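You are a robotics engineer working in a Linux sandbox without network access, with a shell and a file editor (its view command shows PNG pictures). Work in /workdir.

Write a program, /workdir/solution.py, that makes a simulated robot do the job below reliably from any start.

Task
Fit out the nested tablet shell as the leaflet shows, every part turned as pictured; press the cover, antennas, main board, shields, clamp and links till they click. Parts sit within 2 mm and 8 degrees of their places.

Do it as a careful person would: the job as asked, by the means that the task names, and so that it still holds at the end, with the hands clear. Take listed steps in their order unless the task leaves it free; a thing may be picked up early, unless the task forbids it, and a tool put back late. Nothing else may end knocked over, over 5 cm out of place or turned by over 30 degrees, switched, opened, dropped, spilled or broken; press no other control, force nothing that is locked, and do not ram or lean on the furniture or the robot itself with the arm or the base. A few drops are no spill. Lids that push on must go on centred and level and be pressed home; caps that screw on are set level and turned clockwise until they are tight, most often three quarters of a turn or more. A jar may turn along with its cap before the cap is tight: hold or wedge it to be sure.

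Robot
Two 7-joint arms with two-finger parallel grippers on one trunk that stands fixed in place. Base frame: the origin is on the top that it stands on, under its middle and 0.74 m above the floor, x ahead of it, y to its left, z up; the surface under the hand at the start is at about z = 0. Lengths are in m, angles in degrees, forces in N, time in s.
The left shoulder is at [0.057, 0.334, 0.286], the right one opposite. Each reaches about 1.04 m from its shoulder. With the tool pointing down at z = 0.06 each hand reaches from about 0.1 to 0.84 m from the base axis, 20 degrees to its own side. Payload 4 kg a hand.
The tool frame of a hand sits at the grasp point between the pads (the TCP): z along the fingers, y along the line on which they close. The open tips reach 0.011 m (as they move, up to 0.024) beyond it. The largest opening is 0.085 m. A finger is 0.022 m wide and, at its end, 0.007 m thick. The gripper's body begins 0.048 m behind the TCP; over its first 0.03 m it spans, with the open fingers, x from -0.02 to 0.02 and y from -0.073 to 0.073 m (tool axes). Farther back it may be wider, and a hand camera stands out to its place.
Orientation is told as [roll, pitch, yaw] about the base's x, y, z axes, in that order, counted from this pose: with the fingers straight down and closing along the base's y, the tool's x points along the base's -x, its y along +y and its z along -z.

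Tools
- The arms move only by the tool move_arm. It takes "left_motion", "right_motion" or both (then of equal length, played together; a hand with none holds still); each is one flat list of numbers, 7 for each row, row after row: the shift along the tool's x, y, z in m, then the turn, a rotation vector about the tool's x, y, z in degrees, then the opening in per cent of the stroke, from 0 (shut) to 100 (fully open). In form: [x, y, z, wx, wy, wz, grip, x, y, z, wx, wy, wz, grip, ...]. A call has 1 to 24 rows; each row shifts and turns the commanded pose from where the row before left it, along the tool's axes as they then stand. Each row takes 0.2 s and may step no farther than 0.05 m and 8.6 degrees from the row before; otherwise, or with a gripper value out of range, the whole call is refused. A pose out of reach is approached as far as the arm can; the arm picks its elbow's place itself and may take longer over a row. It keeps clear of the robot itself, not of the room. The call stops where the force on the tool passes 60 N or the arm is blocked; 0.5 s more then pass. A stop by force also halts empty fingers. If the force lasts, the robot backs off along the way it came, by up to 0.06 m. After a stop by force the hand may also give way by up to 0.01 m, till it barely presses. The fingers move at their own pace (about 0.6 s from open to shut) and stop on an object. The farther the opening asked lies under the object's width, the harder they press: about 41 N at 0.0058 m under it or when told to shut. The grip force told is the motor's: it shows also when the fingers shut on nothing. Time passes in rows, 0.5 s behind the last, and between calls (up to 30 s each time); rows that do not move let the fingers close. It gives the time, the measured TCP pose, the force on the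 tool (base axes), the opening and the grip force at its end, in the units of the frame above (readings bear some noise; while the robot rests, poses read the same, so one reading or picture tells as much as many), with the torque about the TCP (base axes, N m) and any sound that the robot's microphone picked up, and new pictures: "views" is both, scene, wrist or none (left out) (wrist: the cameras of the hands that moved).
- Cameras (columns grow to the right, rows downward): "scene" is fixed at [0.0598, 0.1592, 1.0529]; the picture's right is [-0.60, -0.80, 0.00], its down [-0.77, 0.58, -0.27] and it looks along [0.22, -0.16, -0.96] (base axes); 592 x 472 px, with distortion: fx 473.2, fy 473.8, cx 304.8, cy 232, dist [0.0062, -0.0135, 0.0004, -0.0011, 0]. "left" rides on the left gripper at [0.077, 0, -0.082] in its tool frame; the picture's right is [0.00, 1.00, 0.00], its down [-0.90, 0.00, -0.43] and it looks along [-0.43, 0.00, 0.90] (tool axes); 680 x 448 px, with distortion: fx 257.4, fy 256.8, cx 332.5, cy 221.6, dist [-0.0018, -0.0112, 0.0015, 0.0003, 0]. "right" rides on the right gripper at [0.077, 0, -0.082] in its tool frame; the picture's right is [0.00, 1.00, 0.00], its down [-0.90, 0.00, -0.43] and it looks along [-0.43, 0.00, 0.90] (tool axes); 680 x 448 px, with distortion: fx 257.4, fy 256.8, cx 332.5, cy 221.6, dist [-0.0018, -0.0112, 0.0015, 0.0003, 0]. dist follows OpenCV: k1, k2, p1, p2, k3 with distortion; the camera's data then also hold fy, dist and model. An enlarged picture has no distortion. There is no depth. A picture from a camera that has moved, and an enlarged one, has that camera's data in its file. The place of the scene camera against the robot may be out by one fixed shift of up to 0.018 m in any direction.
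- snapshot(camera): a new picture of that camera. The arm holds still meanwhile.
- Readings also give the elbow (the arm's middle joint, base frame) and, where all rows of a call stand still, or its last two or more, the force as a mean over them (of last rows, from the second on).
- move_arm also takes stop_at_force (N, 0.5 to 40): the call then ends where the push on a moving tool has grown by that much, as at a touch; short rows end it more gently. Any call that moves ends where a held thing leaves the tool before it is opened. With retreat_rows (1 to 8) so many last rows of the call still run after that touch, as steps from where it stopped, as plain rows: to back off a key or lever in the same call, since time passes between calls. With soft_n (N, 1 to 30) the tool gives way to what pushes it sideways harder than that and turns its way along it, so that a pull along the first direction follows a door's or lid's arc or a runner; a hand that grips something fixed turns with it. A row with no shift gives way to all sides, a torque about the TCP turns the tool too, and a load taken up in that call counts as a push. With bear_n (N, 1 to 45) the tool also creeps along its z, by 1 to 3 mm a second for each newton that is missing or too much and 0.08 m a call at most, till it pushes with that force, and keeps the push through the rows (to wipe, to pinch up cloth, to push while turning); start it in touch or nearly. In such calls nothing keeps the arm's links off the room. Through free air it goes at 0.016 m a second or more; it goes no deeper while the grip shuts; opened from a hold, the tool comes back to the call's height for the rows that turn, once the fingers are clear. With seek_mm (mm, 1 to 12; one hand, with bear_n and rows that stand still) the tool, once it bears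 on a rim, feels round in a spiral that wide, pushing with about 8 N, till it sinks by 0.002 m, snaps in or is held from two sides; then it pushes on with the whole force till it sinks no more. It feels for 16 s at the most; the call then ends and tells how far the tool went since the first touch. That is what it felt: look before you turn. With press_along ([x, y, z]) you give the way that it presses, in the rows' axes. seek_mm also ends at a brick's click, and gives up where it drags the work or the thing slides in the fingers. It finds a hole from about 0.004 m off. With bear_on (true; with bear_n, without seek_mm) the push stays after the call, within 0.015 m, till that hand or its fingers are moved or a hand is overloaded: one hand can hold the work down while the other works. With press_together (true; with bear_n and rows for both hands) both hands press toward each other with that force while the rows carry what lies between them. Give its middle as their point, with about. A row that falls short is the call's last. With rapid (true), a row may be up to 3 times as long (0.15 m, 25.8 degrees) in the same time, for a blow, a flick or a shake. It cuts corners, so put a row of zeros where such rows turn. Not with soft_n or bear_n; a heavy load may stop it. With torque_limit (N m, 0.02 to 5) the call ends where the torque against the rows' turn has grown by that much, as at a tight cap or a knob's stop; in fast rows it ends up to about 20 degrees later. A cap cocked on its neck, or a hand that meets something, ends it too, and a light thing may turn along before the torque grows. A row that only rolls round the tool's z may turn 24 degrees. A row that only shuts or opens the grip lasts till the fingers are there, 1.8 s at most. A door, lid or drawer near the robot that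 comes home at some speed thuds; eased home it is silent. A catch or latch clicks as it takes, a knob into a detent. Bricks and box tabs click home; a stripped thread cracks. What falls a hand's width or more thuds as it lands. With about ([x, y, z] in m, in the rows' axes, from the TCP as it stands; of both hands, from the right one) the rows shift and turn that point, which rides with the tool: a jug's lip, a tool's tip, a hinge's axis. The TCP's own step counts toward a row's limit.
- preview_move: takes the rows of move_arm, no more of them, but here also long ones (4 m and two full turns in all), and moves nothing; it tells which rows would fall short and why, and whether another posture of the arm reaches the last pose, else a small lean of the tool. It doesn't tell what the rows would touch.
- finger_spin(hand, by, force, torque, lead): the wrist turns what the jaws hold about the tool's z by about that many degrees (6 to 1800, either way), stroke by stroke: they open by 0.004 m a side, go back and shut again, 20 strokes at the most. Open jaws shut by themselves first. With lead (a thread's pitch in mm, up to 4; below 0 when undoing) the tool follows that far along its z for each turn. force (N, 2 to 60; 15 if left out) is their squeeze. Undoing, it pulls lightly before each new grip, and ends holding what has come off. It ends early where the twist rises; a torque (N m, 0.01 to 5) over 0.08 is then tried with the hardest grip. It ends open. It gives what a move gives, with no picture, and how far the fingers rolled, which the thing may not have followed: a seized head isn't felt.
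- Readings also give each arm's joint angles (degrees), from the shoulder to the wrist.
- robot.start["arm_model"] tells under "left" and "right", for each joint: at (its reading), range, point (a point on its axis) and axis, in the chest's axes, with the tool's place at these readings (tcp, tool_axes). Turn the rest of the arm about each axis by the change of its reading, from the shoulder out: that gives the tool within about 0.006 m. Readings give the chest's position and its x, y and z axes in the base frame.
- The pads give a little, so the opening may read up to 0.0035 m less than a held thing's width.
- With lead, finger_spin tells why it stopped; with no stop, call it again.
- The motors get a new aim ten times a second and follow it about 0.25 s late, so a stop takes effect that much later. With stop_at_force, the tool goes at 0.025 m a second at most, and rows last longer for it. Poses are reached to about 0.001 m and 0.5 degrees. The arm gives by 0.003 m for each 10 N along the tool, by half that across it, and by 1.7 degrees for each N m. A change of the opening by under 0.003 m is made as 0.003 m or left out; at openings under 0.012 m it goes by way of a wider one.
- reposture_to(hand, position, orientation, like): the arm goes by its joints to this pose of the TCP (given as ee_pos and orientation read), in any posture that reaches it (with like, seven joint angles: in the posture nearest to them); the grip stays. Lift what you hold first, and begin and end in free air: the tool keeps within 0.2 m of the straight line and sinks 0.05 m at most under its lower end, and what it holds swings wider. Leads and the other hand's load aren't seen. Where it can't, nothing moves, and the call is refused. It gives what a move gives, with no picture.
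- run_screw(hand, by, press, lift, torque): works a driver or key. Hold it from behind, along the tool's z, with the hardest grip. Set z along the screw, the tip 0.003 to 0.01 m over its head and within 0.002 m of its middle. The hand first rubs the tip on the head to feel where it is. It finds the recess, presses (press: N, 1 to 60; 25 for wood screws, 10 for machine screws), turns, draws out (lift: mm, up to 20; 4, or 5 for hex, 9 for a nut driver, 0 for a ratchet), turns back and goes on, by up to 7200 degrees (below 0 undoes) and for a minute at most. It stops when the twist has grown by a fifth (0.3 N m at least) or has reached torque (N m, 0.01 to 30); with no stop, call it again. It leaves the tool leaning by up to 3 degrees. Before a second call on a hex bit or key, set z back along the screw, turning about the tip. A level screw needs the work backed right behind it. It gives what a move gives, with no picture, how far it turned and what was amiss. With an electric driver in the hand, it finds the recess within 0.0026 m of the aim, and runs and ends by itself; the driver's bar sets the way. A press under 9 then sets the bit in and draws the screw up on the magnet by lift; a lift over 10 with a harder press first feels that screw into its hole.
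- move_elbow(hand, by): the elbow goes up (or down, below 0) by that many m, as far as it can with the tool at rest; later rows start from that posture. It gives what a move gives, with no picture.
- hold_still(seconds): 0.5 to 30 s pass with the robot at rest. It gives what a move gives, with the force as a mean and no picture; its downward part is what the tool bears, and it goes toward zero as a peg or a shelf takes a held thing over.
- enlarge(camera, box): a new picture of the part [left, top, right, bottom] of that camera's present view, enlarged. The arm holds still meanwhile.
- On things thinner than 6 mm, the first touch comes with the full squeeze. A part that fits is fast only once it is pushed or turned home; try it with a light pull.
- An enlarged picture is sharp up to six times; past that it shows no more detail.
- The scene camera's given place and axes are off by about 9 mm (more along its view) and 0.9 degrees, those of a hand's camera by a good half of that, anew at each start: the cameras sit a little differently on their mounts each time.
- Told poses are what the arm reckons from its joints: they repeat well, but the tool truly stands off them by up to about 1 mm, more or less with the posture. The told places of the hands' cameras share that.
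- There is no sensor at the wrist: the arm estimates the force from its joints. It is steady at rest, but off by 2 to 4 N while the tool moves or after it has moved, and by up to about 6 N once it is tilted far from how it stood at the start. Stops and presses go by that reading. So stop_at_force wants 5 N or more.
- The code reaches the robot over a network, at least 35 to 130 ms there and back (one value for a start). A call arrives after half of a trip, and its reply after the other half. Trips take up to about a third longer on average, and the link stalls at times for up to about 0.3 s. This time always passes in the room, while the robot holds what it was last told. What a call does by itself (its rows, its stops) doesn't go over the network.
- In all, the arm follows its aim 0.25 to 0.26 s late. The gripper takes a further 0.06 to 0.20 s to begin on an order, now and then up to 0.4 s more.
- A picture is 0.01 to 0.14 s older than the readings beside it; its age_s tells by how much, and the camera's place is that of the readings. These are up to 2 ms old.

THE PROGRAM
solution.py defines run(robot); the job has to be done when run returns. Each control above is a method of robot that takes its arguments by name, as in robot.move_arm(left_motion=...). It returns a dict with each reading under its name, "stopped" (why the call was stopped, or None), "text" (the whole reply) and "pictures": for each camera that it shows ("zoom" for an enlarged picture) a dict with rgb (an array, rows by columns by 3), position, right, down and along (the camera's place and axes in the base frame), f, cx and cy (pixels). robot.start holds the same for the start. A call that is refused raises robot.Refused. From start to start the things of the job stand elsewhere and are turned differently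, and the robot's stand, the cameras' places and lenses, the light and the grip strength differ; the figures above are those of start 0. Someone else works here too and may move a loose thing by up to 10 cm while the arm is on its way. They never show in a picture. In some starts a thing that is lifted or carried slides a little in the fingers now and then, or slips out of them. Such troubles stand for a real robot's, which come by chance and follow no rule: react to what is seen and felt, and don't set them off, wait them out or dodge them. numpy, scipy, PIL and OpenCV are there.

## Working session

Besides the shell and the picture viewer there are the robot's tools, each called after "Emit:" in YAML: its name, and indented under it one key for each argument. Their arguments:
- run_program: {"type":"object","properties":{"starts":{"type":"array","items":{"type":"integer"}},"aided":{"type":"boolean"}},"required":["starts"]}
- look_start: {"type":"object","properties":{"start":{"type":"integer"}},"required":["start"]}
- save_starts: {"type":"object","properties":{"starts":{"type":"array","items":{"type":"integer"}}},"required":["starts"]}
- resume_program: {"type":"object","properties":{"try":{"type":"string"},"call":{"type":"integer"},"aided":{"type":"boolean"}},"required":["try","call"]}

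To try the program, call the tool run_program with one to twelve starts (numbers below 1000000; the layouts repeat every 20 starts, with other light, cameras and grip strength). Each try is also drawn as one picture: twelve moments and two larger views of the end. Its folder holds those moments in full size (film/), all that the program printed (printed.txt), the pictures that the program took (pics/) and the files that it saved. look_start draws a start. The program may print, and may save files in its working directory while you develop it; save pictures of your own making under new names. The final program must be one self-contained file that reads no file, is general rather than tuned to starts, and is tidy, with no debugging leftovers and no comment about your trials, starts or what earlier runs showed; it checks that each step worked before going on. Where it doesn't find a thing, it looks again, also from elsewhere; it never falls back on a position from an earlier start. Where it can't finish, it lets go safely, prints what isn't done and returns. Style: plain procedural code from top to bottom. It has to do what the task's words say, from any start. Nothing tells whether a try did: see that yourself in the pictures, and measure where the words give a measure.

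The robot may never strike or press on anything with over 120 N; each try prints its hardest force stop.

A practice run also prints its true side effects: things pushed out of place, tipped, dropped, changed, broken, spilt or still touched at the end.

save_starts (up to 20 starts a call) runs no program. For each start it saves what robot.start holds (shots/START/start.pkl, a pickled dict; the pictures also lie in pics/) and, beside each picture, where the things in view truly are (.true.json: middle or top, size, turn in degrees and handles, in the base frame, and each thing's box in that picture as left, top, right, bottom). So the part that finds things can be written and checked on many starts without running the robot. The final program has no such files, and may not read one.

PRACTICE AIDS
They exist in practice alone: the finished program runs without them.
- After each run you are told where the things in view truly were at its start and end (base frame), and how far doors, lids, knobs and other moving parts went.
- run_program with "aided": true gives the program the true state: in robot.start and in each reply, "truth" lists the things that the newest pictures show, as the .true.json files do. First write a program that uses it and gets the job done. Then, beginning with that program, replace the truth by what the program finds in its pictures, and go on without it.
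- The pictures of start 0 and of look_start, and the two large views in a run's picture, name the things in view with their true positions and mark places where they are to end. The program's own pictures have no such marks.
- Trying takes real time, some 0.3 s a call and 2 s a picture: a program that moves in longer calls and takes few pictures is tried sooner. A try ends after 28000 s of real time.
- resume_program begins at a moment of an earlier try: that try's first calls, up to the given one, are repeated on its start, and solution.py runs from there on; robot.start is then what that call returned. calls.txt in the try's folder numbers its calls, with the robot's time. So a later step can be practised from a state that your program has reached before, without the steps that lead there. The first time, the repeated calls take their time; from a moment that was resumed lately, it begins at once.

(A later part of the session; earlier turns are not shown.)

Emit:
run_program:
  starts: [260,261,262,263,264,265,266,267,268,269,270,271]
  aided: false

```text
start 260: the program ran to its end; ended at 1816 s after 1473 calls; force stops 0; side effects: none; picture: runs/057_start260/film.png
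truly, at the start (base frame, m): kitted charging board middle [0.401, -0.368, 0.015], turned 74.0 degrees; vibration motor middle [0.255, -0.193, 0.016], turned -106.0 degrees; headphone jack middle [0.237, -0.254, 0.016], turned 166.0 degrees; volume key block middle [0.261, -0.342, 0.016], turned -20.0 degrees; rear camera middle [0.266, 0.265, 0.016], turned -59.0 degrees; front camera middle [0.231, 0.341, 0.016], turned -73.0 degrees; battery cell middle [0.366, -0.22, 0.015], turned -104.0 degrees; speaker box middle [0.307, -0.177, 0.016], turned -103.0 degrees; battery cell middle [0.33, -0.339, 0.015], turned -108.0 degrees; speaker box middle [0.293, -0.235, 0.016], turned -14.0 degrees; port cover middle [0.273, -0.29, 0.015], turned -109.0 degrees; ribbon clamp middle [0.258, 0.396, 0.016], turned -69.0 degrees; main board middle [0.395, 0.314, 0.015], turned -63.0 degrees; large shield middle [0.39, 0.396, 0.012], turned 25.0 degrees; small shield middle [0.361, 0.457, 0.012], turned -68.0 degrees; antenna middle [0.317, 0.274, 0.016], turned -62.0 degrees
truly, at the end (base frame, m): kitted charging board middle [0.321, -0.073, 0.015], turned 90.0 degrees; vibration motor middle [0.259, -0.018, 0.016], turned -117.0 degrees; headphone jack middle [0.384, -0.018, 0.016], turned -90.0 degrees; volume key block middle [0.383, 0.046, 0.016], turned -90.0 degrees; rear camera middle [0.379, 0.126, 0.017], turned -91.0 degrees; front camera middle [0.261, 0.126, 0.017], turned -90.0 degrees; battery cell middle [0.352, 0.011, 0.016], turned -90.0 degrees; speaker box middle [0.373, -0.06, 0.016], turned -90.0 degrees; battery cell middle [0.289, 0.011, 0.016], turned -90.0 degrees; speaker box middle [0.267, -0.06, 0.016], turned -90.0 degrees; port cover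 middle [0.32, -0.079, 0.018], turned -90.0 degrees; ribbon clamp middle [0.32, 0.067, 0.017], turned -90.0 degrees; main board middle [0.32, 0.103, 0.017], turned -90.0 degrees; large shield middle [0.344, 0.106, 0.019], turned 90.0 degrees; small shield middle [0.298, 0.106, 0.019], turned -90.0 degrees; antenna middle [0.379, 0.092, 0.016], turned -91.0 degrees
the left hand did not get through (stopped in row 2 (left hand): the held thing left the tool; the commanded pose is now the measured one); trying again
the port cover is not there; looking elsewhere
the port cover is not there; looking elsewhere
the fingers did not close on the port cover; trying again
the port cover is not there; looking elsewhere
the port cover is not there; looking elsewhere
the fingers did not close on the port cover; trying again
the port cover is not there; looking elsewhere
the port cover is not there; looking elsewhere
the port cover is not there; looking elsewhere
the port cover is not there; looking elsewhere
the left hand did not get through (stopped in row 4 (left hand): the held thing left the tool; the commanded pose is now the measured one); trying again
All parts are fitted.

start 261: the program ran to its end; ended at 1435 s after 1289 calls; force stops 0; side effects: none; picture: runs/057_start261/film.png
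truly, at the start (base frame, m): kitted charging board middle [0.366, -0.322, 0.015], turned 72.0 degrees; vibration motor middle [0.226, -0.143, 0.016], turned -108.0 degrees; headphone jack middle [0.206, -0.203, 0.016], turned 164.0 degrees; volume key block middle [0.227, -0.292, 0.016], turned -22.0 degrees; rear camera middle [0.193, 0.344, 0.016], turned -77.0 degrees; front camera middle [0.182, 0.427, 0.016], turned -91.0 degrees; battery cell middle [0.336, -0.174, 0.015], turned -106.0 degrees; speaker box middle [0.279, -0.128, 0.016], turned -105.0 degrees; battery cell middle [0.296, -0.291, 0.015], turned -110.0 degrees; speaker box middle [0.263, -0.186, 0.016], turned -16.0 degrees; port cover middle [0.241, -0.24, 0.015], turned -111.0 degrees; ribbon clamp middle [0.225, 0.471, 0.016], turned -87.0 degrees; main board middle [0.33, 0.351, 0.015], turned -81.0 degrees; large shield middle [0.35, 0.43, 0.012], turned 7.0 degrees; small shield middle [0.342, 0.497, 0.012], turned -86.0 degrees; antenna middle [0.244, 0.336, 0.016], turned -80.0 degrees
truly, at the end (base frame, m): kitted charging board middle [0.27, -0.022, 0.015], turned 91.0 degrees; vibration motor middle [0.208, 0.032, 0.016], turned -105.0 degrees; headphone jack middle [0.333, 0.032, 0.016], turned -90.0 degrees; volume key block middle [0.333, 0.096, 0.016], turned -90.0 degrees; rear camera middle [0.329, 0.176, 0.017], turned -90.0 degrees; front camera middle [0.211, 0.176, 0.017], turned -90.0 degrees; battery cell middle [0.301, 0.061, 0.016], turned -90.0 degrees; speaker box middle [0.323, -0.01, 0.016], turned -90.0 degrees; battery cell middle [0.239, 0.061, 0.016], turned -90.0 degrees; speaker box middle [0.217, -0.01, 0.016], turned -90.0 degrees; port cover middle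 [0.27, -0.028, 0.018], turned -90.0 degrees; ribbon clamp middle [0.27, 0.117, 0.017], turned 90.0 degrees; main board middle [0.27, 0.153, 0.017], turned -90.0 degrees; large shield middle [0.294, 0.156, 0.019], turned 90.0 degrees; small shield middle [0.248, 0.156, 0.019], turned -90.0 degrees; antenna middle [0.329, 0.142, 0.016], turned -90.0 degrees
All parts are fitted.

start 262: the program ran to its end; ended at 1390 s after 1287 calls; force stops 0; side effects: none; picture: runs/057_start262/film.png
truly, at the start (base frame, m): kitted charging board middle [0.389, -0.379, 0.015], turned 95.0 degrees; vibration motor middle [0.191, -0.266, 0.016], turned -85.0 degrees; headphone jack middle [0.195, -0.33, 0.016], turned -173.0 degrees; volume key block middle [0.248, -0.404, 0.016], turned 1.0 degrees; rear camera middle [0.278, 0.333, 0.016], turned -94.0 degrees; front camera middle [0.293, 0.416, 0.016], turned -108.0 degrees; battery cell middle [0.304, -0.253, 0.015], turned -83.0 degrees; speaker box middle [0.234, -0.233, 0.016], turned -82.0 degrees; battery cell middle [0.312, -0.377, 0.015], turned -87.0 degrees; speaker box middle [0.241, -0.292, 0.016], turned 7.0 degrees; port cover middle [0.242, -0.35, 0.015], turned -88.0 degrees; ribbon clamp middle [0.347, 0.445, 0.016], turned -104.0 degrees; main board middle [0.411, 0.299, 0.015], turned -98.0 degrees; large shield middle [0.454, 0.369, 0.012], turned -10.0 degrees; small shield middle [0.466, 0.436, 0.012], turned -103.0 degrees; antenna middle [0.325, 0.311, 0.016], turned -97.0 degrees
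truly, at the end (base frame, m): kitted charging board middle [0.321, -0.072, 0.015], turned 90.0 degrees; vibration motor middle [0.258, -0.018, 0.016], turned 67.0 degrees; headphone jack middle [0.383, -0.018, 0.016], turned -90.0 degrees; volume key block middle [0.383, 0.045, 0.016], turned -90.0 degrees; rear camera middle [0.379, 0.126, 0.017], turned -91.0 degrees; front camera middle [0.261, 0.126, 0.017], turned -90.0 degrees; battery cell middle [0.351, 0.011, 0.016], turned -90.0 degrees; speaker box middle [0.373, -0.06, 0.016], turned -90.0 degrees; battery cell middle [0.289, 0.011, 0.016], turned -90.0 degrees; speaker box middle [0.267, -0.06, 0.016], turned 90.0 degrees; port cover middle [0.32, -0.078, 0.018], turned -90.0 degrees; ribbon clamp middle [0.32, 0.067, 0.017], turned -90.0 degrees; main board middle [0.32, 0.103, 0.017], turned -90.0 degrees; large shield middle [0.344, 0.106, 0.019], turned 90.0 degrees; small shield middle [0.298, 0.106, 0.019], turned -90.0 degrees; antenna middle [0.379, 0.092, 0.016], turned -90.0 degrees
All parts are fitted.

start 263: the program ran to its end; ended at 1505 s after 1364 calls; force stops 1, the hardest at 60 N; side effects: none; picture: runs/057_start263/film.png
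truly, at the start (base frame, m): kitted charging board middle [0.343, -0.611, 0.015], turned 84.0 degrees; vibration motor middle [0.169, -0.465, 0.016], turned -96.0 degrees; headphone jack middle [0.161, -0.529, 0.016], turned 176.0 degrees; volume key block middle [0.2, -0.611, 0.016], turned -10.0 degrees; rear camera middle [0.103, 0.074, 0.016], turned -102.0 degrees; front camera middle [0.129, 0.154, 0.016], turned -116.0 degrees; battery cell middle [0.282, -0.472, 0.015], turned -94.0 degrees; speaker box middle [0.217, -0.44, 0.016], turned -93.0 degrees; battery cell middle [0.268, -0.595, 0.015], turned -98.0 degrees; speaker box middle [0.213, -0.5, 0.016], turned -4.0 degrees; port cover middle [0.204, -0.557, 0.015], turned -99.0 degrees; ribbon clamp middle [0.186, 0.175, 0.016], turned -112.0 degrees; main board middle [0.23, 0.022, 0.015], turned -106.0 degrees; large shield middle [0.282, 0.085, 0.012], turned -18.0 degrees; small shield middle [0.303, 0.15, 0.012], turned -111.0 degrees; antenna middle [0.146, 0.046, 0.016], turned -105.0 degrees
truly, at the end (base frame, m): kitted charging board middle [0.27, -0.323, 0.015], turned 90.0 degrees; vibration motor middle [0.208, -0.268, 0.016], turned -104.0 degrees; headphone jack middle [0.333, -0.268, 0.016], turned -90.0 degrees; volume key block middle [0.333, -0.204, 0.016], turned -90.0 degrees; rear camera middle [0.329, -0.124, 0.017], turned -90.0 degrees; front camera middle [0.211, -0.124, 0.017], turned -90.0 degrees; battery cell middle [0.301, -0.239, 0.016], turned -90.0 degrees; speaker box middle [0.323, -0.31, 0.016], turned -90.0 degrees; battery cell middle [0.239, -0.239, 0.016], turned -90.0 degrees; speaker box middle [0.217, -0.31, 0.016], turned 90.0 degrees; port cover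 middle [0.27, -0.328, 0.018], turned -90.0 degrees; ribbon clamp middle [0.27, -0.183, 0.017], turned -90.0 degrees; main board middle [0.27, -0.147, 0.017], turned -90.0 degrees; large shield middle [0.294, -0.144, 0.019], turned -90.0 degrees; small shield middle [0.248, -0.144, 0.019], turned -90.0 degrees; antenna middle [0.329, -0.158, 0.016], turned -90.0 degrees
All parts are fitted.

start 264: the program ran to its end; ended at 1721 s after 1409 calls; force stops 0; side effects: none; picture: runs/057_start264/film.png
truly, at the start (base frame, m): kitted charging board middle [0.421, -0.283, 0.015], turned 89.0 degrees; vibration motor middle [0.235, -0.152, 0.016], turned -91.0 degrees; headphone jack middle [0.233, -0.216, 0.016], turned -179.0 degrees; volume key block middle [0.279, -0.295, 0.016], turned -5.0 degrees; rear camera middle [0.188, 0.399, 0.016], turned -98.0 degrees; front camera middle [0.208, 0.481, 0.016], turned -112.0 degrees; battery cell middle [0.349, -0.15, 0.015], turned -89.0 degrees; speaker box middle [0.281, -0.123, 0.016], turned -88.0 degrees; battery cell middle [0.345, -0.274, 0.015], turned -93.0 degrees; speaker box middle [0.282, -0.183, 0.016], turned 1.0 degrees; port cover middle [0.277, -0.241, 0.015], turned -94.0 degrees; ribbon clamp middle [0.264, 0.506, 0.016], turned -108.0 degrees; main board middle [0.318, 0.356, 0.015], turned -102.0 degrees; large shield middle [0.366, 0.423, 0.012], turned -14.0 degrees; small shield middle [0.382, 0.489, 0.012], turned -107.0 degrees; antenna middle [0.233, 0.373, 0.016], turned -101.0 degrees
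truly, at the end (base frame, m): kitted charging board middle [0.27, 0.028, 0.015], turned 90.0 degrees; vibration motor middle [0.208, 0.082, 0.016], turned -91.0 degrees; headphone jack middle [0.333, 0.082, 0.016], turned -89.0 degrees; volume key block middle [0.333, 0.146, 0.016], turned -89.0 degrees; rear camera middle [0.329, 0.226, 0.017], turned -88.0 degrees; front camera middle [0.211, 0.226, 0.017], turned -90.0 degrees; battery cell middle [0.301, 0.111, 0.016], turned -90.0 degrees; speaker box middle [0.323, 0.04, 0.016], turned -90.0 degrees; battery cell middle [0.239, 0.111, 0.016], turned -90.0 degrees; speaker box middle [0.217, 0.04, 0.016], turned 90.0 degrees; port cover middle [0.27, 0.022, 0.018], turned -90.0 degrees; ribbon clamp middle [0.27, 0.167, 0.017], turned -90.0 degrees; main board middle [0.27, 0.203, 0.017], turned -90.0 degrees; large shield middle [0.294, 0.206, 0.019], turned -90.0 degrees; small shield middle [0.248, 0.206, 0.019], turned -90.0 degrees; antenna middle [0.329, 0.192, 0.016], turned -90.0 degrees
All parts are fitted.

start 265: the program ran to its end; ended at 989 s after 737 calls; force stops 2, the hardest at 69 N; side effects: none; picture: runs/057_start265/film.png
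truly, at the start (base frame, m): kitted charging board middle [0.338, -0.37, 0.015], turned 76.0 degrees; vibration motor middle [0.186, -0.2, 0.016], turned -104.0 degrees; headphone jack middle [0.17, -0.262, 0.016], turned 168.0 degrees; rear camera middle [0.201, 0.278, 0.016], turned -94.0 degrees; front camera middle [0.215, 0.361, 0.016], turned -108.0 degrees; battery cell middle [0.298, -0.224, 0.015], turned -102.0 degrees; speaker box middle [0.238, -0.182, 0.016], turned -101.0 degrees; battery cell middle [0.266, -0.344, 0.015], turned -106.0 degrees; speaker box middle [0.225, -0.241, 0.016], turned -12.0 degrees; port cover middle [0.208, -0.296, 0.015], turned -107.0 degrees; ribbon clamp middle [0.269, 0.391, 0.016], turned -104.0 degrees; main board middle [0.334, 0.245, 0.015], turned -98.0 degrees; large shield middle [0.377, 0.315, 0.012], turned -10.0 degrees; small shield middle [0.388, 0.382, 0.012], turned -103.0 degrees; antenna middle [0.248, 0.256, 0.016], turned -97.0 degrees; battery link middle [0.315, 0.33, 0.014], turned -96.0 degrees
truly, at the end (base frame, m): kitted charging board middle [0.411, -0.408, 0.002], turned 86.0 degrees; vibration motor middle [0.186, -0.2, 0.016], turned -104.0 degrees; headphone jack middle [0.17, -0.262, 0.016], turned 168.0 degrees; volume key block middle [0.197, -0.349, 0.016], turned -18.0 degrees; rear camera middle [0.201, 0.278, 0.016], turned -94.0 degrees; front camera middle [0.215, 0.361, 0.016], turned -108.0 degrees; battery cell middle [0.298, -0.224, 0.015], turned -102.0 degrees; speaker box middle [0.238, -0.182, 0.016], turned -101.0 degrees; battery cell middle [0.266, -0.344, 0.015], turned -106.0 degrees; speaker box middle [0.225, -0.241, 0.016], turned -12.0 degrees; port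 cover middle [0.208, -0.296, 0.015], turned -107.0 degrees; ribbon clamp middle [0.269, 0.391, 0.016], turned -104.0 degrees; main board middle [0.334, 0.245, 0.015], turned -98.0 degrees; large shield middle [0.377, 0.315, 0.012], turned -10.0 degrees; small shield middle [0.388, 0.382, 0.012], turned -103.0 degrees; antenna middle [0.248, 0.256, 0.016], turned -97.0 degrees
the right hand did not get through (stopped in row 14 (right hand): the held thing left the tool; the commanded pose is now the measured one); trying again
the fingers did not close on the charging board; trying again
the fingers did not close on the charging board; trying again
the charging board is not there; looking elsewhere
the charging board is not there; looking elsewhere
the fingers did not close on the charging board; trying again
the fingers did not close on the charging board; trying again
the fingers did not close on the charging board; trying again
the fingers did not close on the charging board; trying again
the fingers did not close on the charging board; trying again
the fingers did not close on the charging board; trying again
the fingers did not close on the charging board; trying again
the fingers did not close on the charging board; trying again
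the fingers did not close on the charging board; trying again
the fingers did not close on the charging board; trying again
the fingers did not close on the charging board; trying again
the fingers did not close on the charging board; trying again
the fingers did not close on the charging board; trying again
the fingers did not close on the charging board; trying again
the fingers did not close on the charging board; trying again
the fingers did not close on the charging board; trying again
Stopped: the charging board could not be fitted. Not done: charging board, port cover, speaker, speaker, motor, headphone jack, volume keys, front camera, rear camera, antenna, antenna, main board, large shield, small shield, ribbon clamp, battery cell, battery cell, battery link, battery link

start 266: the program ran to its end; ended at 1555 s after 1303 calls; force stops 0; side effects: none; picture: runs/057_start266/film.png
truly, at the start (base frame, m): kitted charging board middle [0.397, -0.349, 0.015], turned 116.0 degrees; vibration motor middle [0.172, -0.317, 0.016], turned -64.0 degrees; headphone jack middle [0.199, -0.375, 0.016], turned -152.0 degrees; volume key block middle [0.276, -0.424, 0.016], turned 22.0 degrees; rear camera middle [0.229, 0.325, 0.016], turned -99.0 degrees; front camera middle [0.25, 0.406, 0.016], turned -113.0 degrees; battery cell middle [0.272, -0.263, 0.015], turned -62.0 degrees; speaker box middle [0.2, -0.27, 0.016], turned -61.0 degrees; battery cell middle [0.325, -0.375, 0.015], turned -66.0 degrees; speaker box middle [0.228, -0.323, 0.016], turned 28.0 degrees; port cover middle [0.25, -0.376, 0.015], turned -67.0 degrees; ribbon clamp middle [0.306, 0.43, 0.016], turned -109.0 degrees; main board middle [0.358, 0.28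, 0.015], turned -103.0 degrees; large shield middle [0.407, 0.346, 0.012], turned -15.0 degrees; small shield middle [0.425, 0.411, 0.012], turned -108.0 degrees; antenna middle [0.273, 0.299, 0.016], turned -102.0 degrees
truly, at the end (base frame, m): kitted charging board middle [0.321, -0.072, 0.015], turned 90.0 degrees; vibration motor middle [0.258, -0.018, 0.016], turned 84.0 degrees; headphone jack middle [0.383, -0.018, 0.016], turned -90.0 degrees; volume key block middle [0.383, 0.046, 0.016], turned -90.0 degrees; rear camera middle [0.379, 0.126, 0.017], turned -89.0 degrees; front camera middle [0.261, 0.125, 0.017], turned -90.0 degrees; battery cell middle [0.352, 0.01, 0.016], turned -90.0 degrees; speaker box middle [0.373, -0.06, 0.016], turned -90.0 degrees; battery cell middle [0.29, 0.01, 0.016], turned -90.0 degrees; speaker box middle [0.267, -0.06, 0.016], turned 90.0 degrees; port cover middle [0.32, -0.078, 0.018], turned -90.0 degrees; ribbon clamp middle [0.32, 0.067, 0.017], turned -90.0 degrees; main board middle [0.32, 0.103, 0.017], turned -90.0 degrees; large shield middle [0.344, 0.106, 0.019], turned 90.0 degrees; small shield middle [0.298, 0.106, 0.019], turned -90.0 degrees; antenna middle [0.379, 0.092, 0.016], turned -90.0 degrees
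All parts are fitted.

start 267: the program ran to its end; ended at 1434 s after 1287 calls; force stops 0; side effects: none; picture: runs/057_start267/film.png
truly, at the start (base frame, m): kitted charging board middle [0.409, -0.397, 0.015], turned 72.0 degrees; vibration motor middle [0.271, -0.217, 0.016], turned -108.0 degrees; headphone jack middle [0.25, -0.277, 0.016], turned 164.0 degrees; volume key block middle [0.27, -0.366, 0.016], turned -22.0 degrees; rear camera middle [0.268, 0.304, 0.016], turned -77.0 degrees; front camera middle [0.258, 0.387, 0.016], turned -91.0 degrees; battery cell middle [0.38, -0.248, 0.015], turned -106.0 degrees; speaker box middle [0.324, -0.202, 0.016], turned -105.0 degrees; battery cell middle [0.34, -0.366, 0.015], turned -110.0 degrees; speaker box middle [0.307, -0.26, 0.016], turned -16.0 degrees; port cover middle [0.285, -0.314, 0.015], turned -111.0 degrees; ribbon clamp middle [0.301, 0.431, 0.016], turned -87.0 degrees; main board middle [0.405, 0.311, 0.015], turned -81.0 degrees; large shield middle [0.426, 0.39, 0.012], turned 7.0 degrees; small shield middle [0.417, 0.457, 0.012], turned -86.0 degrees; antenna middle [0.319, 0.296, 0.016], turned -80.0 degrees
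truly, at the end (base frame, m): kitted charging board middle [0.319, -0.072, 0.015], turned 90.0 degrees; vibration motor middle [0.257, -0.018, 0.016], turned -108.0 degrees; headphone jack middle [0.383, -0.018, 0.016], turned -91.0 degrees; volume key block middle [0.383, 0.046, 0.016], turned -90.0 degrees; rear camera middle [0.379, 0.126, 0.017], turned -90.0 degrees; front camera middle [0.261, 0.126, 0.017], turned -90.0 degrees; battery cell middle [0.351, 0.011, 0.016], turned -90.0 degrees; speaker box middle [0.372, -0.06, 0.016], turned -90.0 degrees; battery cell middle [0.289, 0.011, 0.016], turned -90.0 degrees; speaker box middle [0.267, -0.06, 0.016], turned -89.0 degrees; port cover middle [0.32, -0.078, 0.018], turned -91.0 degrees; ribbon clamp middle [0.32, 0.067, 0.017], turned -90.0 degrees; main board middle [0.32, 0.103, 0.017], turned -90.0 degrees; large shield middle [0.344, 0.106, 0.019], turned 91.0 degrees; small shield middle [0.298, 0.106, 0.019], turned -90.0 degrees; antenna middle [0.379, 0.092, 0.016], turned -89.0 degrees
All parts are fitted.

start 268: the program ran to its end; ended at 899 s after 569 calls; force stops 0; side effects: none; picture: runs/057_start268/film.png
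truly, at the start (base frame, m): kitted charging board middle [0.307, -0.58, 0.015], turned 121.0 degrees; vibration motor middle [0.08, -0.568, 0.016], turned -59.0 degrees; headphone jack middle [0.113, -0.623, 0.016], turned -147.0 degrees; volume key block middle [0.193, -0.665, 0.016], turned 27.0 degrees; rear camera middle [0.176, -0.015, 0.016], turned -69.0 degrees; front camera middle [0.155, 0.066, 0.016], turned -83.0 degrees; battery cell middle [0.175, -0.505, 0.015], turned -57.0 degrees; speaker box middle [0.104, -0.518, 0.016], turned -56.0 degrees; battery cell middle [0.238, -0.612, 0.015], turned -61.0 degrees; speaker box middle [0.137, -0.569, 0.016], turned 33.0 degrees; port cover middle [0.163, -0.62, 0.015], turned -62.0 degrees; ribbon clamp middle [0.192, 0.115, 0.016], turned -79.0 degrees; main board middle [0.311, 0.01, 0.015], turned -73.0 degrees; large shield middle [0.321, 0.091, 0.012], turned 15.0 degrees; small shield middle [0.304, 0.157, 0.012], turned -78.0 degrees; antenna middle [0.228, -0.016, 0.016], turned -72.0 degrees
truly, at the end (base frame, m): kitted charging board middle [0.27, -0.322, 0.015], turned 90.0 degrees; headphone jack middle [0.113, -0.623, 0.016], turned -147.0 degrees; volume key block middle [0.193, -0.665, 0.016], turned 27.0 degrees; rear camera middle [0.176, -0.015, 0.016], turned -69.0 degrees; front camera middle [0.155, 0.066, 0.016], turned -83.0 degrees; battery cell middle [0.175, -0.505, 0.015], turned -57.0 degrees; speaker box middle [0.323, -0.31, 0.016], turned -90.0 degrees; battery cell middle [0.238, -0.612, 0.015], turned -61.0 degrees; speaker box middle [0.217, -0.31, 0.016], turned 90.0 degrees; port cover middle [0.27, -0.328, 0.018], turned -90.0 degrees; ribbon clamp middle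 [0.192, 0.115, 0.016], turned -79.0 degrees; main board middle [0.311, 0.01, 0.015], turned -73.0 degrees; large shield middle [0.321, 0.091, 0.012], turned 15.0 degrees; small shield middle [0.304, 0.157, 0.012], turned -78.0 degrees; antenna middle [0.228, -0.016, 0.016], turned -72.0 degrees; battery link middle [0.259, 0.079, 0.014], turned -71.0 degrees
the right hand did not get through (stopped in row 9 (right hand): the held thing left the tool; the commanded pose is now the measured one); trying again
the motor is not there; looking elsewhere
the motor is not there; looking elsewhere
Stopped: the motor could not be fitted. Not done: motor, headphone jack, volume keys, front camera, rear camera, antenna, antenna, main board, large shield, small shield, ribbon clamp, battery cell, battery cell, battery link, battery link

start 269: the program ran to its end; ended at 1453 s after 1315 calls; force stops 0; side effects: none; picture: runs/057_start269/film.png
truly, at the start (base frame, m): kitted charging board middle [0.425, -0.386, 0.015], turned 80.0 degrees; vibration motor middle [0.262, -0.227, 0.016], turned -100.0 degrees; headphone jack middle [0.25, -0.29, 0.016], turned 172.0 degrees; volume key block middle [0.283, -0.375, 0.016], turned -14.0 degrees; rear camera middle [0.289, 0.285, 0.016], turned -54.0 degrees; front camera middle [0.246, 0.357, 0.016], turned -68.0 degrees; battery cell middle [0.375, -0.243, 0.015], turned -98.0 degrees; speaker box middle [0.312, -0.206, 0.016], turned -97.0 degrees; battery cell middle [0.352, -0.365, 0.015], turned -102.0 degrees; speaker box middle [0.304, -0.265, 0.016], turned -8.0 degrees; port cover middle [0.29, -0.322, 0.015], turned -103.0 degrees; ribbon clamp middle [0.268, 0.414, 0.016],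 turned -64.0 degrees; main board middle [0.412, 0.345, 0.015], turned -58.0 degrees; large shield middle [0.399, 0.426, 0.012], turned 30.0 degrees; small shield middle [0.365, 0.485, 0.012], turned -63.0 degrees; antenna middle [0.339, 0.298, 0.016], turned -57.0 degrees
truly, at the end (base frame, m): kitted charging board middle [0.32, -0.072, 0.015], turned 90.0 degrees; vibration motor middle [0.258, -0.018, 0.016], turned -99.0 degrees; headphone jack middle [0.383, -0.018, 0.016], turned -90.0 degrees; volume key block middle [0.383, 0.046, 0.016], turned -90.0 degrees; rear camera middle [0.379, 0.126, 0.017], turned -90.0 degrees; front camera middle [0.261, 0.126, 0.017], turned -88.0 degrees; battery cell middle [0.351, 0.011, 0.016], turned -90.0 degrees; speaker box middle [0.373, -0.06, 0.016], turned -90.0 degrees; battery cell middle [0.289, 0.011, 0.016], turned -90.0 degrees; speaker box middle [0.267, -0.061, 0.016], turned -90.0 degrees; port cover middle [0.32, -0.078, 0.018], turned -90.0 degrees; ribbon clamp middle [0.32, 0.067, 0.017], turned -90.0 degrees; main board middle [0.32, 0.103, 0.017], turned -90.0 degrees; large shield middle [0.344, 0.106, 0.019], turned 91.0 degrees; small shield middle [0.298, 0.106, 0.019], turned -89.0 degrees; antenna middle [0.379, 0.092, 0.016], turned -89.0 degrees
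All parts are fitted.

start 270: the program ran to its end; ended at 1391 s after 1282 calls; force stops 0; side effects: none; picture: runs/057_start270/film.png
truly, at the start (base frame, m): kitted charging board middle [0.364, -0.115, 0.015], turned 116.0 degrees; vibration motor middle [0.139, -0.083, 0.016], turned -64.0 degrees; headphone jack middle [0.166, -0.141, 0.016], turned -152.0 degrees; volume key block middle [0.243, -0.19, 0.016], turned 22.0 degrees; rear camera middle [0.227, 0.442, 0.016], turned -74.0 degrees; front camera middle [0.212, 0.524, 0.016], turned -88.0 degrees; battery cell middle [0.239, -0.029, 0.015], turned -62.0 degrees; speaker box middle [0.167, -0.036, 0.016], turned -61.0 degrees; battery cell middle [0.292, -0.141, 0.015], turned -66.0 degrees; speaker box middle [0.195, -0.088, 0.016], turned 28.0 degrees; port cover middle [0.217, -0.142, 0.015], turned -67.0 degrees; ribbon clamp middle [0.252, 0.57, 0.016], turned -84.0 degrees; main board middle [0.363, 0.457, 0.015], turned -78.0 degrees; large shield middle [0.379, 0.537, 0.012], turned 10.0 degrees; small shield middle [0.367, 0.604, 0.012], turned -83.0 degrees; antenna middle [0.279, 0.437, 0.016], turned -77.0 degrees
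truly, at the end (base frame, m): kitted charging board middle [0.32, 0.128, 0.015], turned 91.0 degrees; vibration motor middle [0.258, 0.182, 0.016], turned -66.0 degrees; headphone jack middle [0.383, 0.182, 0.016], turned -90.0 degrees; volume key block middle [0.383, 0.246, 0.016], turned -90.0 degrees; rear camera middle [0.379, 0.326, 0.017], turned -90.0 degrees; front camera middle [0.261, 0.326, 0.017], turned -90.0 degrees; battery cell middle [0.351, 0.211, 0.016], turned -90.0 degrees; speaker box middle [0.373, 0.14, 0.016], turned -90.0 degrees; battery cell middle [0.289, 0.211, 0.016], turned -90.0 degrees; speaker box middle [0.267, 0.14, 0.016], turned 90.0 degrees; port cover middle [0.32, 0.122, 0.018], turned -90.0 degrees; ribbon clamp middle [0.32, 0.267, 0.017], turned -90.0 degrees; main board middle [0.32, 0.303, 0.017], turned -90.0 degrees; large shield middle [0.344, 0.306, 0.019], turned 90.0 degrees; small shield middle [0.298, 0.306, 0.019], turned -90.0 degrees; antenna middle [0.379, 0.292, 0.016], turned -90.0 degrees
All parts are fitted.

start 271: the program ran to its end; ended at 1604 s after 1421 calls; force stops 0; side effects: none; picture: runs/057_start271/film.png
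truly, at the start (base frame, m): kitted charging board middle [0.422, -0.361, 0.015], turned 95.0 degrees; headphone jack middle [0.228, -0.314, 0.016], turned -173.0 degrees; volume key block middle [0.282, -0.387, 0.016], turned 1.0 degrees; rear camera middle [0.241, 0.225, 0.016], turned -57.0 degrees; front camera middle [0.202, 0.299, 0.016], turned -71.0 degrees; battery cell middle [0.337, -0.236, 0.015], turned -83.0 degrees; speaker box middle [0.267, -0.216, 0.016], turned -82.0 degrees; battery cell middle [0.346, -0.359, 0.015], turned -87.0 degrees; speaker box middle [0.274, -0.275, 0.016], turned 7.0 degrees; port cover middle [0.275, -0.334, 0.015], turned -88.0 degrees; ribbon clamp middle [0.228, 0.355, 0.016], turned -67.0 degrees; main board middle [0.367, 0.279, 0.015], turned -61.0 degrees; large shield middle [0.359, 0.36, 0.012], turned 27.0 degrees; small shield middle [0.328, 0.42, 0.012], turned -66.0 degrees; antenna middle [0.292, 0.235, 0.016], turned -60.0 degrees; battery link middle [0.301, 0.335, 0.014], turned -59.0 degrees
truly, at the end (base frame, m): kitted charging board middle [0.271, -0.122, 0.015], turned 90.0 degrees; vibration motor middle [0.209, -0.067, 0.016], turned -85.0 degrees; headphone jack middle [0.333, -0.067, 0.016], turned -90.0 degrees; volume key block middle [0.333, -0.004, 0.016], turned -90.0 degrees; rear camera middle [0.329, 0.077, 0.017], turned -90.0 degrees; front camera middle [0.212, 0.077, 0.017], turned -180.0 degrees; battery cell middle [0.301, -0.039, 0.016], turned -90.0 degrees; speaker box middle [0.323, -0.109, 0.016], turned -90.0 degrees; battery cell middle [0.24, -0.038, 0.016], turned -90.0 degrees; speaker box middle [0.217, -0.109, 0.016], turned 90.0 degrees; port cover middle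 [0.27, -0.128, 0.018], turned -90.0 degrees; ribbon clamp middle [0.27, 0.017, 0.017], turned -90.0 degrees; main board middle [0.27, 0.053, 0.017], turned -90.0 degrees; large shield middle [0.294, 0.056, 0.019], turned 90.0 degrees; small shield middle [0.248, 0.056, 0.019], turned -90.0 degrees; antenna middle [0.329, 0.042, 0.016], turned -90.0 degrees
the right hand did not get through (stopped in row 6 (right hand): the held thing left the tool; the commanded pose is now the measured one); trying again
All parts are fitted.
```

```bash
cd /workdir; ls runs/057_start265 runs/057_start265/pics | head -80; cat runs/057_start265/calls.txt | wc -l; grep -n "left the tool" runs/057_start265/calls.txt runs/057_start268/calls.txt | cut -c1-300
```

```text
runs/057_start265:
calls.txt
film
film.png
pics
printed.txt
solution.py

runs/057_start265/pics:
000_left.json
000_left.png
000_right.json
000_right.png
000_scene.json
000_scene.png
012_left.json
012_left.png
016_zoom.json
016_zoom.png
021_zoom.json
021_zoom.png
025_zoom.json
025_zoom.png
030_zoom.json
030_zoom.png
034_zoom.json
034_zoom.png
050_zoom.json
050_zoom.png
055_zoom.json
055_zoom.png
059_zoom.json
059_zoom.png
064_zoom.json
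064_zoom.png
068_zoom.json
068_zoom.png
079_zoom.json
079_zoom.png
087_zoom.json
087_zoom.png
092_zoom.json
092_zoom.png
096_zoom.json
096_zoom.png
102_zoom.json
102_zoom.png
113_zoom.json
113_zoom.png
123_zoom.json
123_zoom.png
127_zoom.json
127_zoom.png
133_zoom.json
133_zoom.png
137_zoom.json
137_zoom.png
143_zoom.json
143_zoom.png
153_zoom.json
153_zoom.png
157_zoom.json
157_zoom.png
161_zoom.json
161_zoom.png
168_zoom.json
168_zoom.png
178_zoom.json
178_zoom.png
182_zoom.json
182_zoom.png
186_zoom.json
186_zoom.png
192_zoom.json
192_zoom.png
200_zoom.json
200_zoom.png
205_zoom.json
205_zoom.png
209_zoom.json
737
```

View /workdir/runs/057_start265/film.png

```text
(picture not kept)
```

View /workdir/runs/057_start268/film.png

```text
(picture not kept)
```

```bash
cd /workdir && head -5 runs/057_start268/calls.txt | cut -c1-250; awk 'NR>=330 && NR<=420' runs/057_start268/calls.txt | cut -c1-130; ls runs/057_start268/pics | grep png | tail -50 | tr '\n' ' '
```

```text
1 0.8 s move_arm
2 6.2 s move_arm
3 7.0 s move_arm
4 9.7 s reposture_to
5 9.8 s preview_move
330 434.5 s move_arm
331 438.9 s move_arm
332 440.1 s hold_still
333 440.1 s enlarge
334 440.3 s preview_move
335 442.2 s move_arm
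336 443.3 s hold_still
337 443.4 s enlarge
338 444.9 s hold_still
339 445.0 s enlarge
340 445.2 s preview_move
341 449.6 s move_arm
342 450.4 s move_arm
343 451.6 s move_arm
344 453.2 s move_arm
345 454.0 s move_arm
346 455.8 s move_arm
347 457.1 s preview_move
348 457.3 s preview_move
349 460.4 s move_arm
350 461.5 s hold_still
351 461.6 s enlarge
352 461.7 s preview_move
353 462.8 s move_arm
354 463.9 s hold_still
355 464.0 s enlarge
356 465.4 s preview_move
357 466.9 s move_arm
358 467.7 s move_arm
359 468.8 s hold_still
360 468.9 s enlarge
361 469.9 s move_arm
362 471.3 s move_arm
363 472.4 s move_arm
364 473.9 s move_arm
365 476.2 s move_arm
366 477.0 s move_arm
367 477.2 s preview_move
368 480.4 s move_arm
369 481.5 s hold_still
370 481.6 s enlarge
371 483.7 s preview_move
372 489.8 s move_arm
373 491.8 s move_arm
374 492.9 s hold_still
375 493.1 s enlarge
376 493.3 s preview_move
377 495.6 s move_arm
378 496.7 s hold_still
379 496.8 s enlarge
380 497.8 s move_arm
381 503.2 s move_arm
382 503.3 s preview_move
383 508.7 s move_arm
384 509.8 s hold_still
385 509.9 s enlarge
386 510.1 s preview_move
387 512.2 s move_arm
388 513.3 s hold_still
389 513.4 s enlarge
390 524.6 s preview_move
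391 529.2 s move_arm
392 530.3 s hold_still
393 530.4 s enlarge
394 530.7 s preview_move
395 532.7 s move_arm
396 533.8 s hold_still
397 533.9 s enlarge
398 534.1 s preview_move
399 536.1 s move_arm
400 537.2 s hold_still
401 537.4 s enlarge
402 537.6 s preview_move
403 539.2 s move_arm
404 540.3 s hold_still
405 540.4 s enlarge
406 541.4 s move_arm
407 545.5 s move_arm
408 545.7 s preview_move
409 550.4 s move_arm
410 551.5 s hold_still
411 551.7 s enlarge
412 551.9 s preview_move
413 553.3 s move_arm
414 554.4 s hold_still
415 554.5 s enlarge
416 554.8 s preview_move
417 556.8 s move_arm
418 557.9 s hold_still
419 558.0 s enlarge
420 558.9 s move_arm
337_zoom.png 341_zoom.png 346_zoom.png 356_zoom.png 358_zoom.png 372_zoom.png 377_zoom.png 379_zoom.png 391_zoom.png 395_zoom.png 401_zoom.png 411_zoom.png 417_zoom.png 421_zoom.png 427_zoom.png 431_zoom.png 436_zoom.png 440_zoom.png 444_zoom.png 448_zoom.png 454_zoom.png 459_zoom.png 463_zoom.png 469_zoom.png 473_zoom.png 477_zoom.png 485_zoom.png 489_zoom.png 497_zoom.png 501_zoom.png 509_zoom.png 513_zoom.png 517_zoom.png 526_zoom.png 533_zoom.png 537_zoom.png 545_zoom.png 549_zoom.png 556_zoom.png 563_zoom.png 567_zoom.png 572_zoom.png 578_zoom.png 582_zoom.png 586_zoom.png 592_zoom.png 596_zoom.png 600_zoom.png 609_zoom.png 613_zoom.png 
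```

```bash
cd /workdir && awk 'NR>=125 && NR<=330' runs/057_start265/calls.txt | cut -c1-110 | grep -v "preview\|hold_still" | head -150; cat ld.py; cat s50.py
```

```text
126 203.8 s move_arm
128 205.0 s enlarge
130 210.8 s move_arm
132 212.0 s enlarge
134 213.4 s move_arm
136 214.7 s enlarge
138 221.0 s move_arm
139 222.6 s move_arm
140 223.5 s move_arm
142 224.7 s enlarge
143 225.8 s move_arm
144 227.2 s move_arm
145 228.2 s move_arm
146 229.8 s move_arm
148 235.4 s move_arm
149 236.2 s move_arm
151 237.4 s enlarge
153 242.5 s move_arm
155 243.7 s enlarge
157 245.2 s move_arm
159 246.4 s enlarge
161 249.3 s move_arm
162 250.1 s move_arm
164 251.3 s enlarge
165 252.3 s move_arm
166 254.5 s move_arm
167 255.5 s move_arm
168 257.1 s move_arm
170 258.9 s move_arm
172 260.1 s enlarge
174 265.4 s move_arm
176 266.6 s enlarge
178 268.0 s move_arm
180 269.2 s enlarge
182 277.4 s move_arm
183 278.3 s move_arm
184 279.4 s move_arm
185 280.8 s move_arm
186 281.7 s move_arm
187 282.4 s move_arm
188 285.8 s move_arm
189 287.4 s move_arm
192 289.4 s move_arm
193 292.0 s move_arm
195 293.3 s enlarge
197 294.7 s move_arm
199 295.9 s enlarge
201 304.3 s move_arm
202 305.1 s move_arm
203 306.4 s move_arm
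204 307.8 s move_arm
205 308.6 s move_arm
206 313.2 s move_arm
207 314.8 s move_arm
210 316.8 s move_arm
211 318.0 s move_arm
213 319.2 s enlarge
215 320.5 s move_arm
217 321.7 s enlarge
219 338.4 s move_arm
220 339.1 s move_arm
222 340.3 s enlarge
224 345.5 s move_arm
226 346.7 s enlarge
228 348.1 s move_arm
230 349.3 s enlarge
232 356.0 s move_arm
233 356.8 s move_arm
234 358.0 s move_arm
235 359.4 s move_arm
236 360.2 s move_arm
237 364.1 s move_arm
238 365.7 s move_arm
241 367.7 s move_arm
242 369.2 s move_arm
244 370.4 s enlarge
246 371.8 s move_arm
248 373.0 s enlarge
250 382.7 s move_arm
251 383.6 s move_arm
252 384.8 s move_arm
253 385.6 s move_arm
254 387.0 s move_arm
255 387.8 s move_arm
256 391.8 s move_arm
257 393.4 s move_arm
260 395.5 s move_arm
261 397.1 s move_arm
263 398.4 s enlarge
265 400.0 s move_arm
267 401.1 s enlarge
269 414.5 s move_arm
271 415.7 s enlarge
274 421.7 s move_arm
276 422.9 s enlarge
278 424.5 s move_arm
280 425.7 s enlarge
282 427.9 s move_arm
283 428.9 s move_arm
285 430.1 s enlarge
286 431.2 s move_arm
287 432.6 s move_arm
288 433.6 s move_arm
289 435.4 s move_arm
291 437.1 s move_arm
293 438.4 s enlarge
296 448.4 s move_arm
297 449.2 s move_arm
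299 450.4 s enlarge
301 451.8 s move_arm
303 453.0 s enlarge
305 455.1 s move_arm
306 455.9 s move_arm
308 457.2 s enlarge
309 458.2 s move_arm
310 459.6 s move_arm
311 460.6 s move_arm
312 462.2 s move_arm
314 467.9 s move_arm
315 468.8 s move_arm
317 470.0 s enlarge
320 475.5 s move_arm
322 476.7 s enlarge
324 478.2 s move_arm
326 479.4 s enlarge
328 481.6 s move_arm
329 482.4 s move_arm
import glob,pickle,sys,time
for f in sorted(glob.glob('src/*.py')): exec(open(f).read())
np.set_printoptions(precision=2,suppress=True,linewidth=200)
KINDS={s.kind.name:s.kind for s in SEATS}
def unplain(o):
    if isinstance(o,tuple) and len(o)==2 and isinstance(o[0],str) and o[0][0]=='#':
        return Frame(*o[1]) if o[0]=='#F' else Pose(*o[1]) if o[0]=='#P' else SimpleNamespace(**{k:unplain(v) for k,v in o[1].items()})
    return o
def fits(run): return [(n,unplain(v),g,F,s) for n,v,g,F,s in pickle.load(open(glob.glob('runs/%s*/fits.pkl'%run)[0],'rb'))]
def overlay(v,kind,F,col=(255,0,255)):
    im=v.image.copy()
    p,n,d=edges_of(kind); eye=inward(F,v.camera.origin)
    p=p-np.outer(d*(np.sum((eye-p)*n,-1)>0),UP)
    for q in project(v,outward(F,p)): cv2.circle(im,(int(round(q[0]*8)),int(round(q[1]*8))),8,col,-1,cv2.LINE_AA,3)
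    return im
def load_job(name):
    d=pickle.load(open('runs/'+name,'rb')); hands=[unplain(h) for h in d['hands']]
    return SimpleNamespace(hands=hands,fitted=[SEATS[n] for n in d['fitted']],failed=[],mats=[Frame(*m) for m in d.get('mats',[])],stands={SEATS[n]:Frame(*f) for n,f in d.get('stands',{}).items()})
exec(open('ds.py').read())
d,k=sys.argv[1],int(sys.argv[2]); kind=KINDS[sys.argv[3]]
r=pickle.load(open('runs/'+d+'/rec%03d.pkl'%k,'rb')); views=[unplain(v) for v in r['views']]; guess=Frame(*r['guess']); shell=Frame(*r['shell'])
print('guess',inward(shell,guess.origin),yaw_of(relative(shell,guess)))
for shape in postures(kind):
    fs=sorted(fits_near(views,shape,guess),key=lambda f:-f[0])
    for s,F in fs[:3]: print(shape.size,'%.2f vag %.2f col %.2f'%(s,vagueness(views,shape,F),min(colour_miss(v,shape,F) for v in views)),inward(shell,F.origin),'yaw %.0f tilt %.0f'%(yaw_of(relative(shell,F)),tilt_of(F)))
    for v in views:
        print('  spots',[(round(float(s),2),inward(shell,f.origin).round(),round(yaw_of(relative(shell,f)))) for c in (MAT,TABLE,SHELL_GREY) for s,f in spot_parts(v,shape,level_frame(*guess.origin,0),16,c,1)])
```

```bash
cd /workdir && P=runs/057_start268/pics; python3 mont.py v/a.jpg 4 0.7 $P/372_zoom.png $P/377_zoom.png $P/379_zoom.png $P/391_zoom.png $P/395_zoom.png $P/401_zoom.png $P/411_zoom.png $P/417_zoom.png $P/421_zoom.png $P/427_zoom.png $P/431_zoom.png $P/436_zoom.png $P/440_zoom.png $P/444_zoom.png $P/448_zoom.png $P/454_zoom.png; cat mont.py; cat $P/401_zoom.json
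```

```text
import sys, numpy as np
from PIL import Image, ImageDraw
def montage(files, out, cols, scale=1.0, labels=None):
    ims=[Image.open(f).convert('RGB') if isinstance(f,str) else Image.fromarray(f) for f in files]
    w=int(max(i.width for i in ims)*scale); h=int(max(i.height for i in ims)*scale)
    rows=(len(ims)+cols-1)//cols
    M=Image.new('RGB',(w*cols,h*rows))
    for k,i in enumerate(ims):
        i=i.resize((int(i.width*scale),int(i.height*scale)),Image.LANCZOS)
        if labels: ImageDraw.Draw(i).text((3,3),str(labels[k]),fill=(255,255,0))
        M.paste(i,((k%cols)*w,(k//cols)*h))
    M.save(out)
if __name__=='__main__':
    montage(sys.argv[4:],sys.argv[1],int(sys.argv[2]),float(sys.argv[3]),[f[-24:] for f in sys.argv[4:]])
{"position": [0.1808, -0.5697, 0.1092], "right": [-0.0043, -1.0, -0.0009], "down": [-0.7616, 0.0027, 0.648], "along": [-0.648, 0.0035, -0.7616], "f": 1539.1, "cx": 321.9, "cy": 33.5, "age_s": 0.021}
```

View /workdir/v/a.jpg

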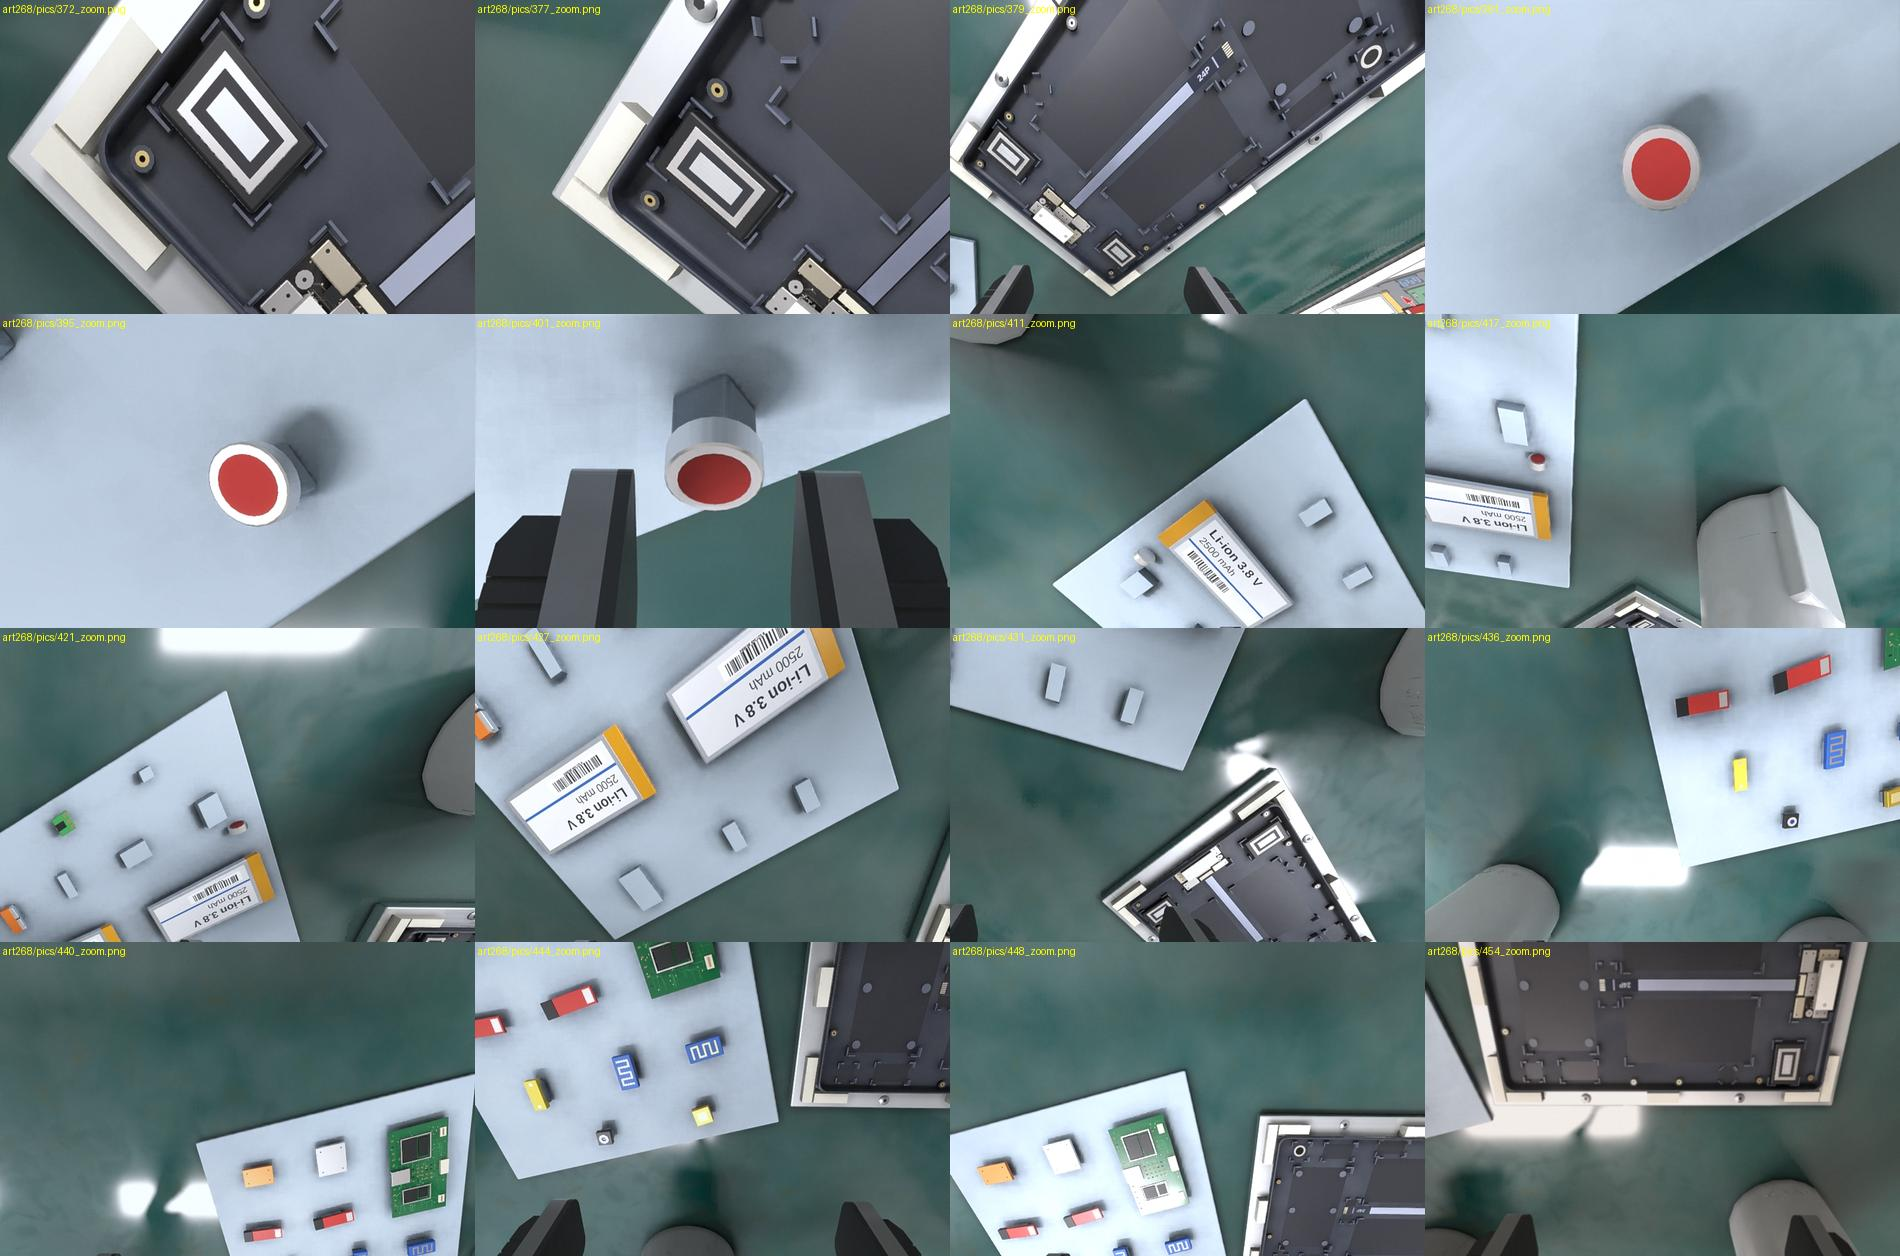

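```bash
cd /workdir && P=runs/057_start265/pics; ls $P | grep png | sed -n '28,60p' | tr '\n' ' '; python3 mont.py v/a.jpg 4 0.7 $P/153_zoom.png $P/157_zoom.png $P/161_zoom.png $P/168_zoom.png $P/178_zoom.png $P/182_zoom.png $P/186_zoom.png $P/192_zoom.png $P/200_zoom.png $P/205_zoom.png $P/209_zoom.png $(ls $P/*zoom.png | sed -n '31,35p')
```

```text
161_zoom.png 168_zoom.png 178_zoom.png 182_zoom.png 186_zoom.png 192_zoom.png 200_zoom.png 205_zoom.png 209_zoom.png 225_zoom.png 230_zoom.png 245_zoom.png 249_zoom.png 255_zoom.png 259_zoom.png 263_zoom.png 278_zoom.png 282_zoom.png 298_zoom.png 302_zoom.png 307_zoom.png 312_zoom.png 316_zoom.png 321_zoom.png 330_zoom.png 336_zoom.png 340_zoom.png 345_zoom.png 355_zoom.png 360_zoom.png 364_zoom.png 369_zoom.png 378_zoom.png 
```

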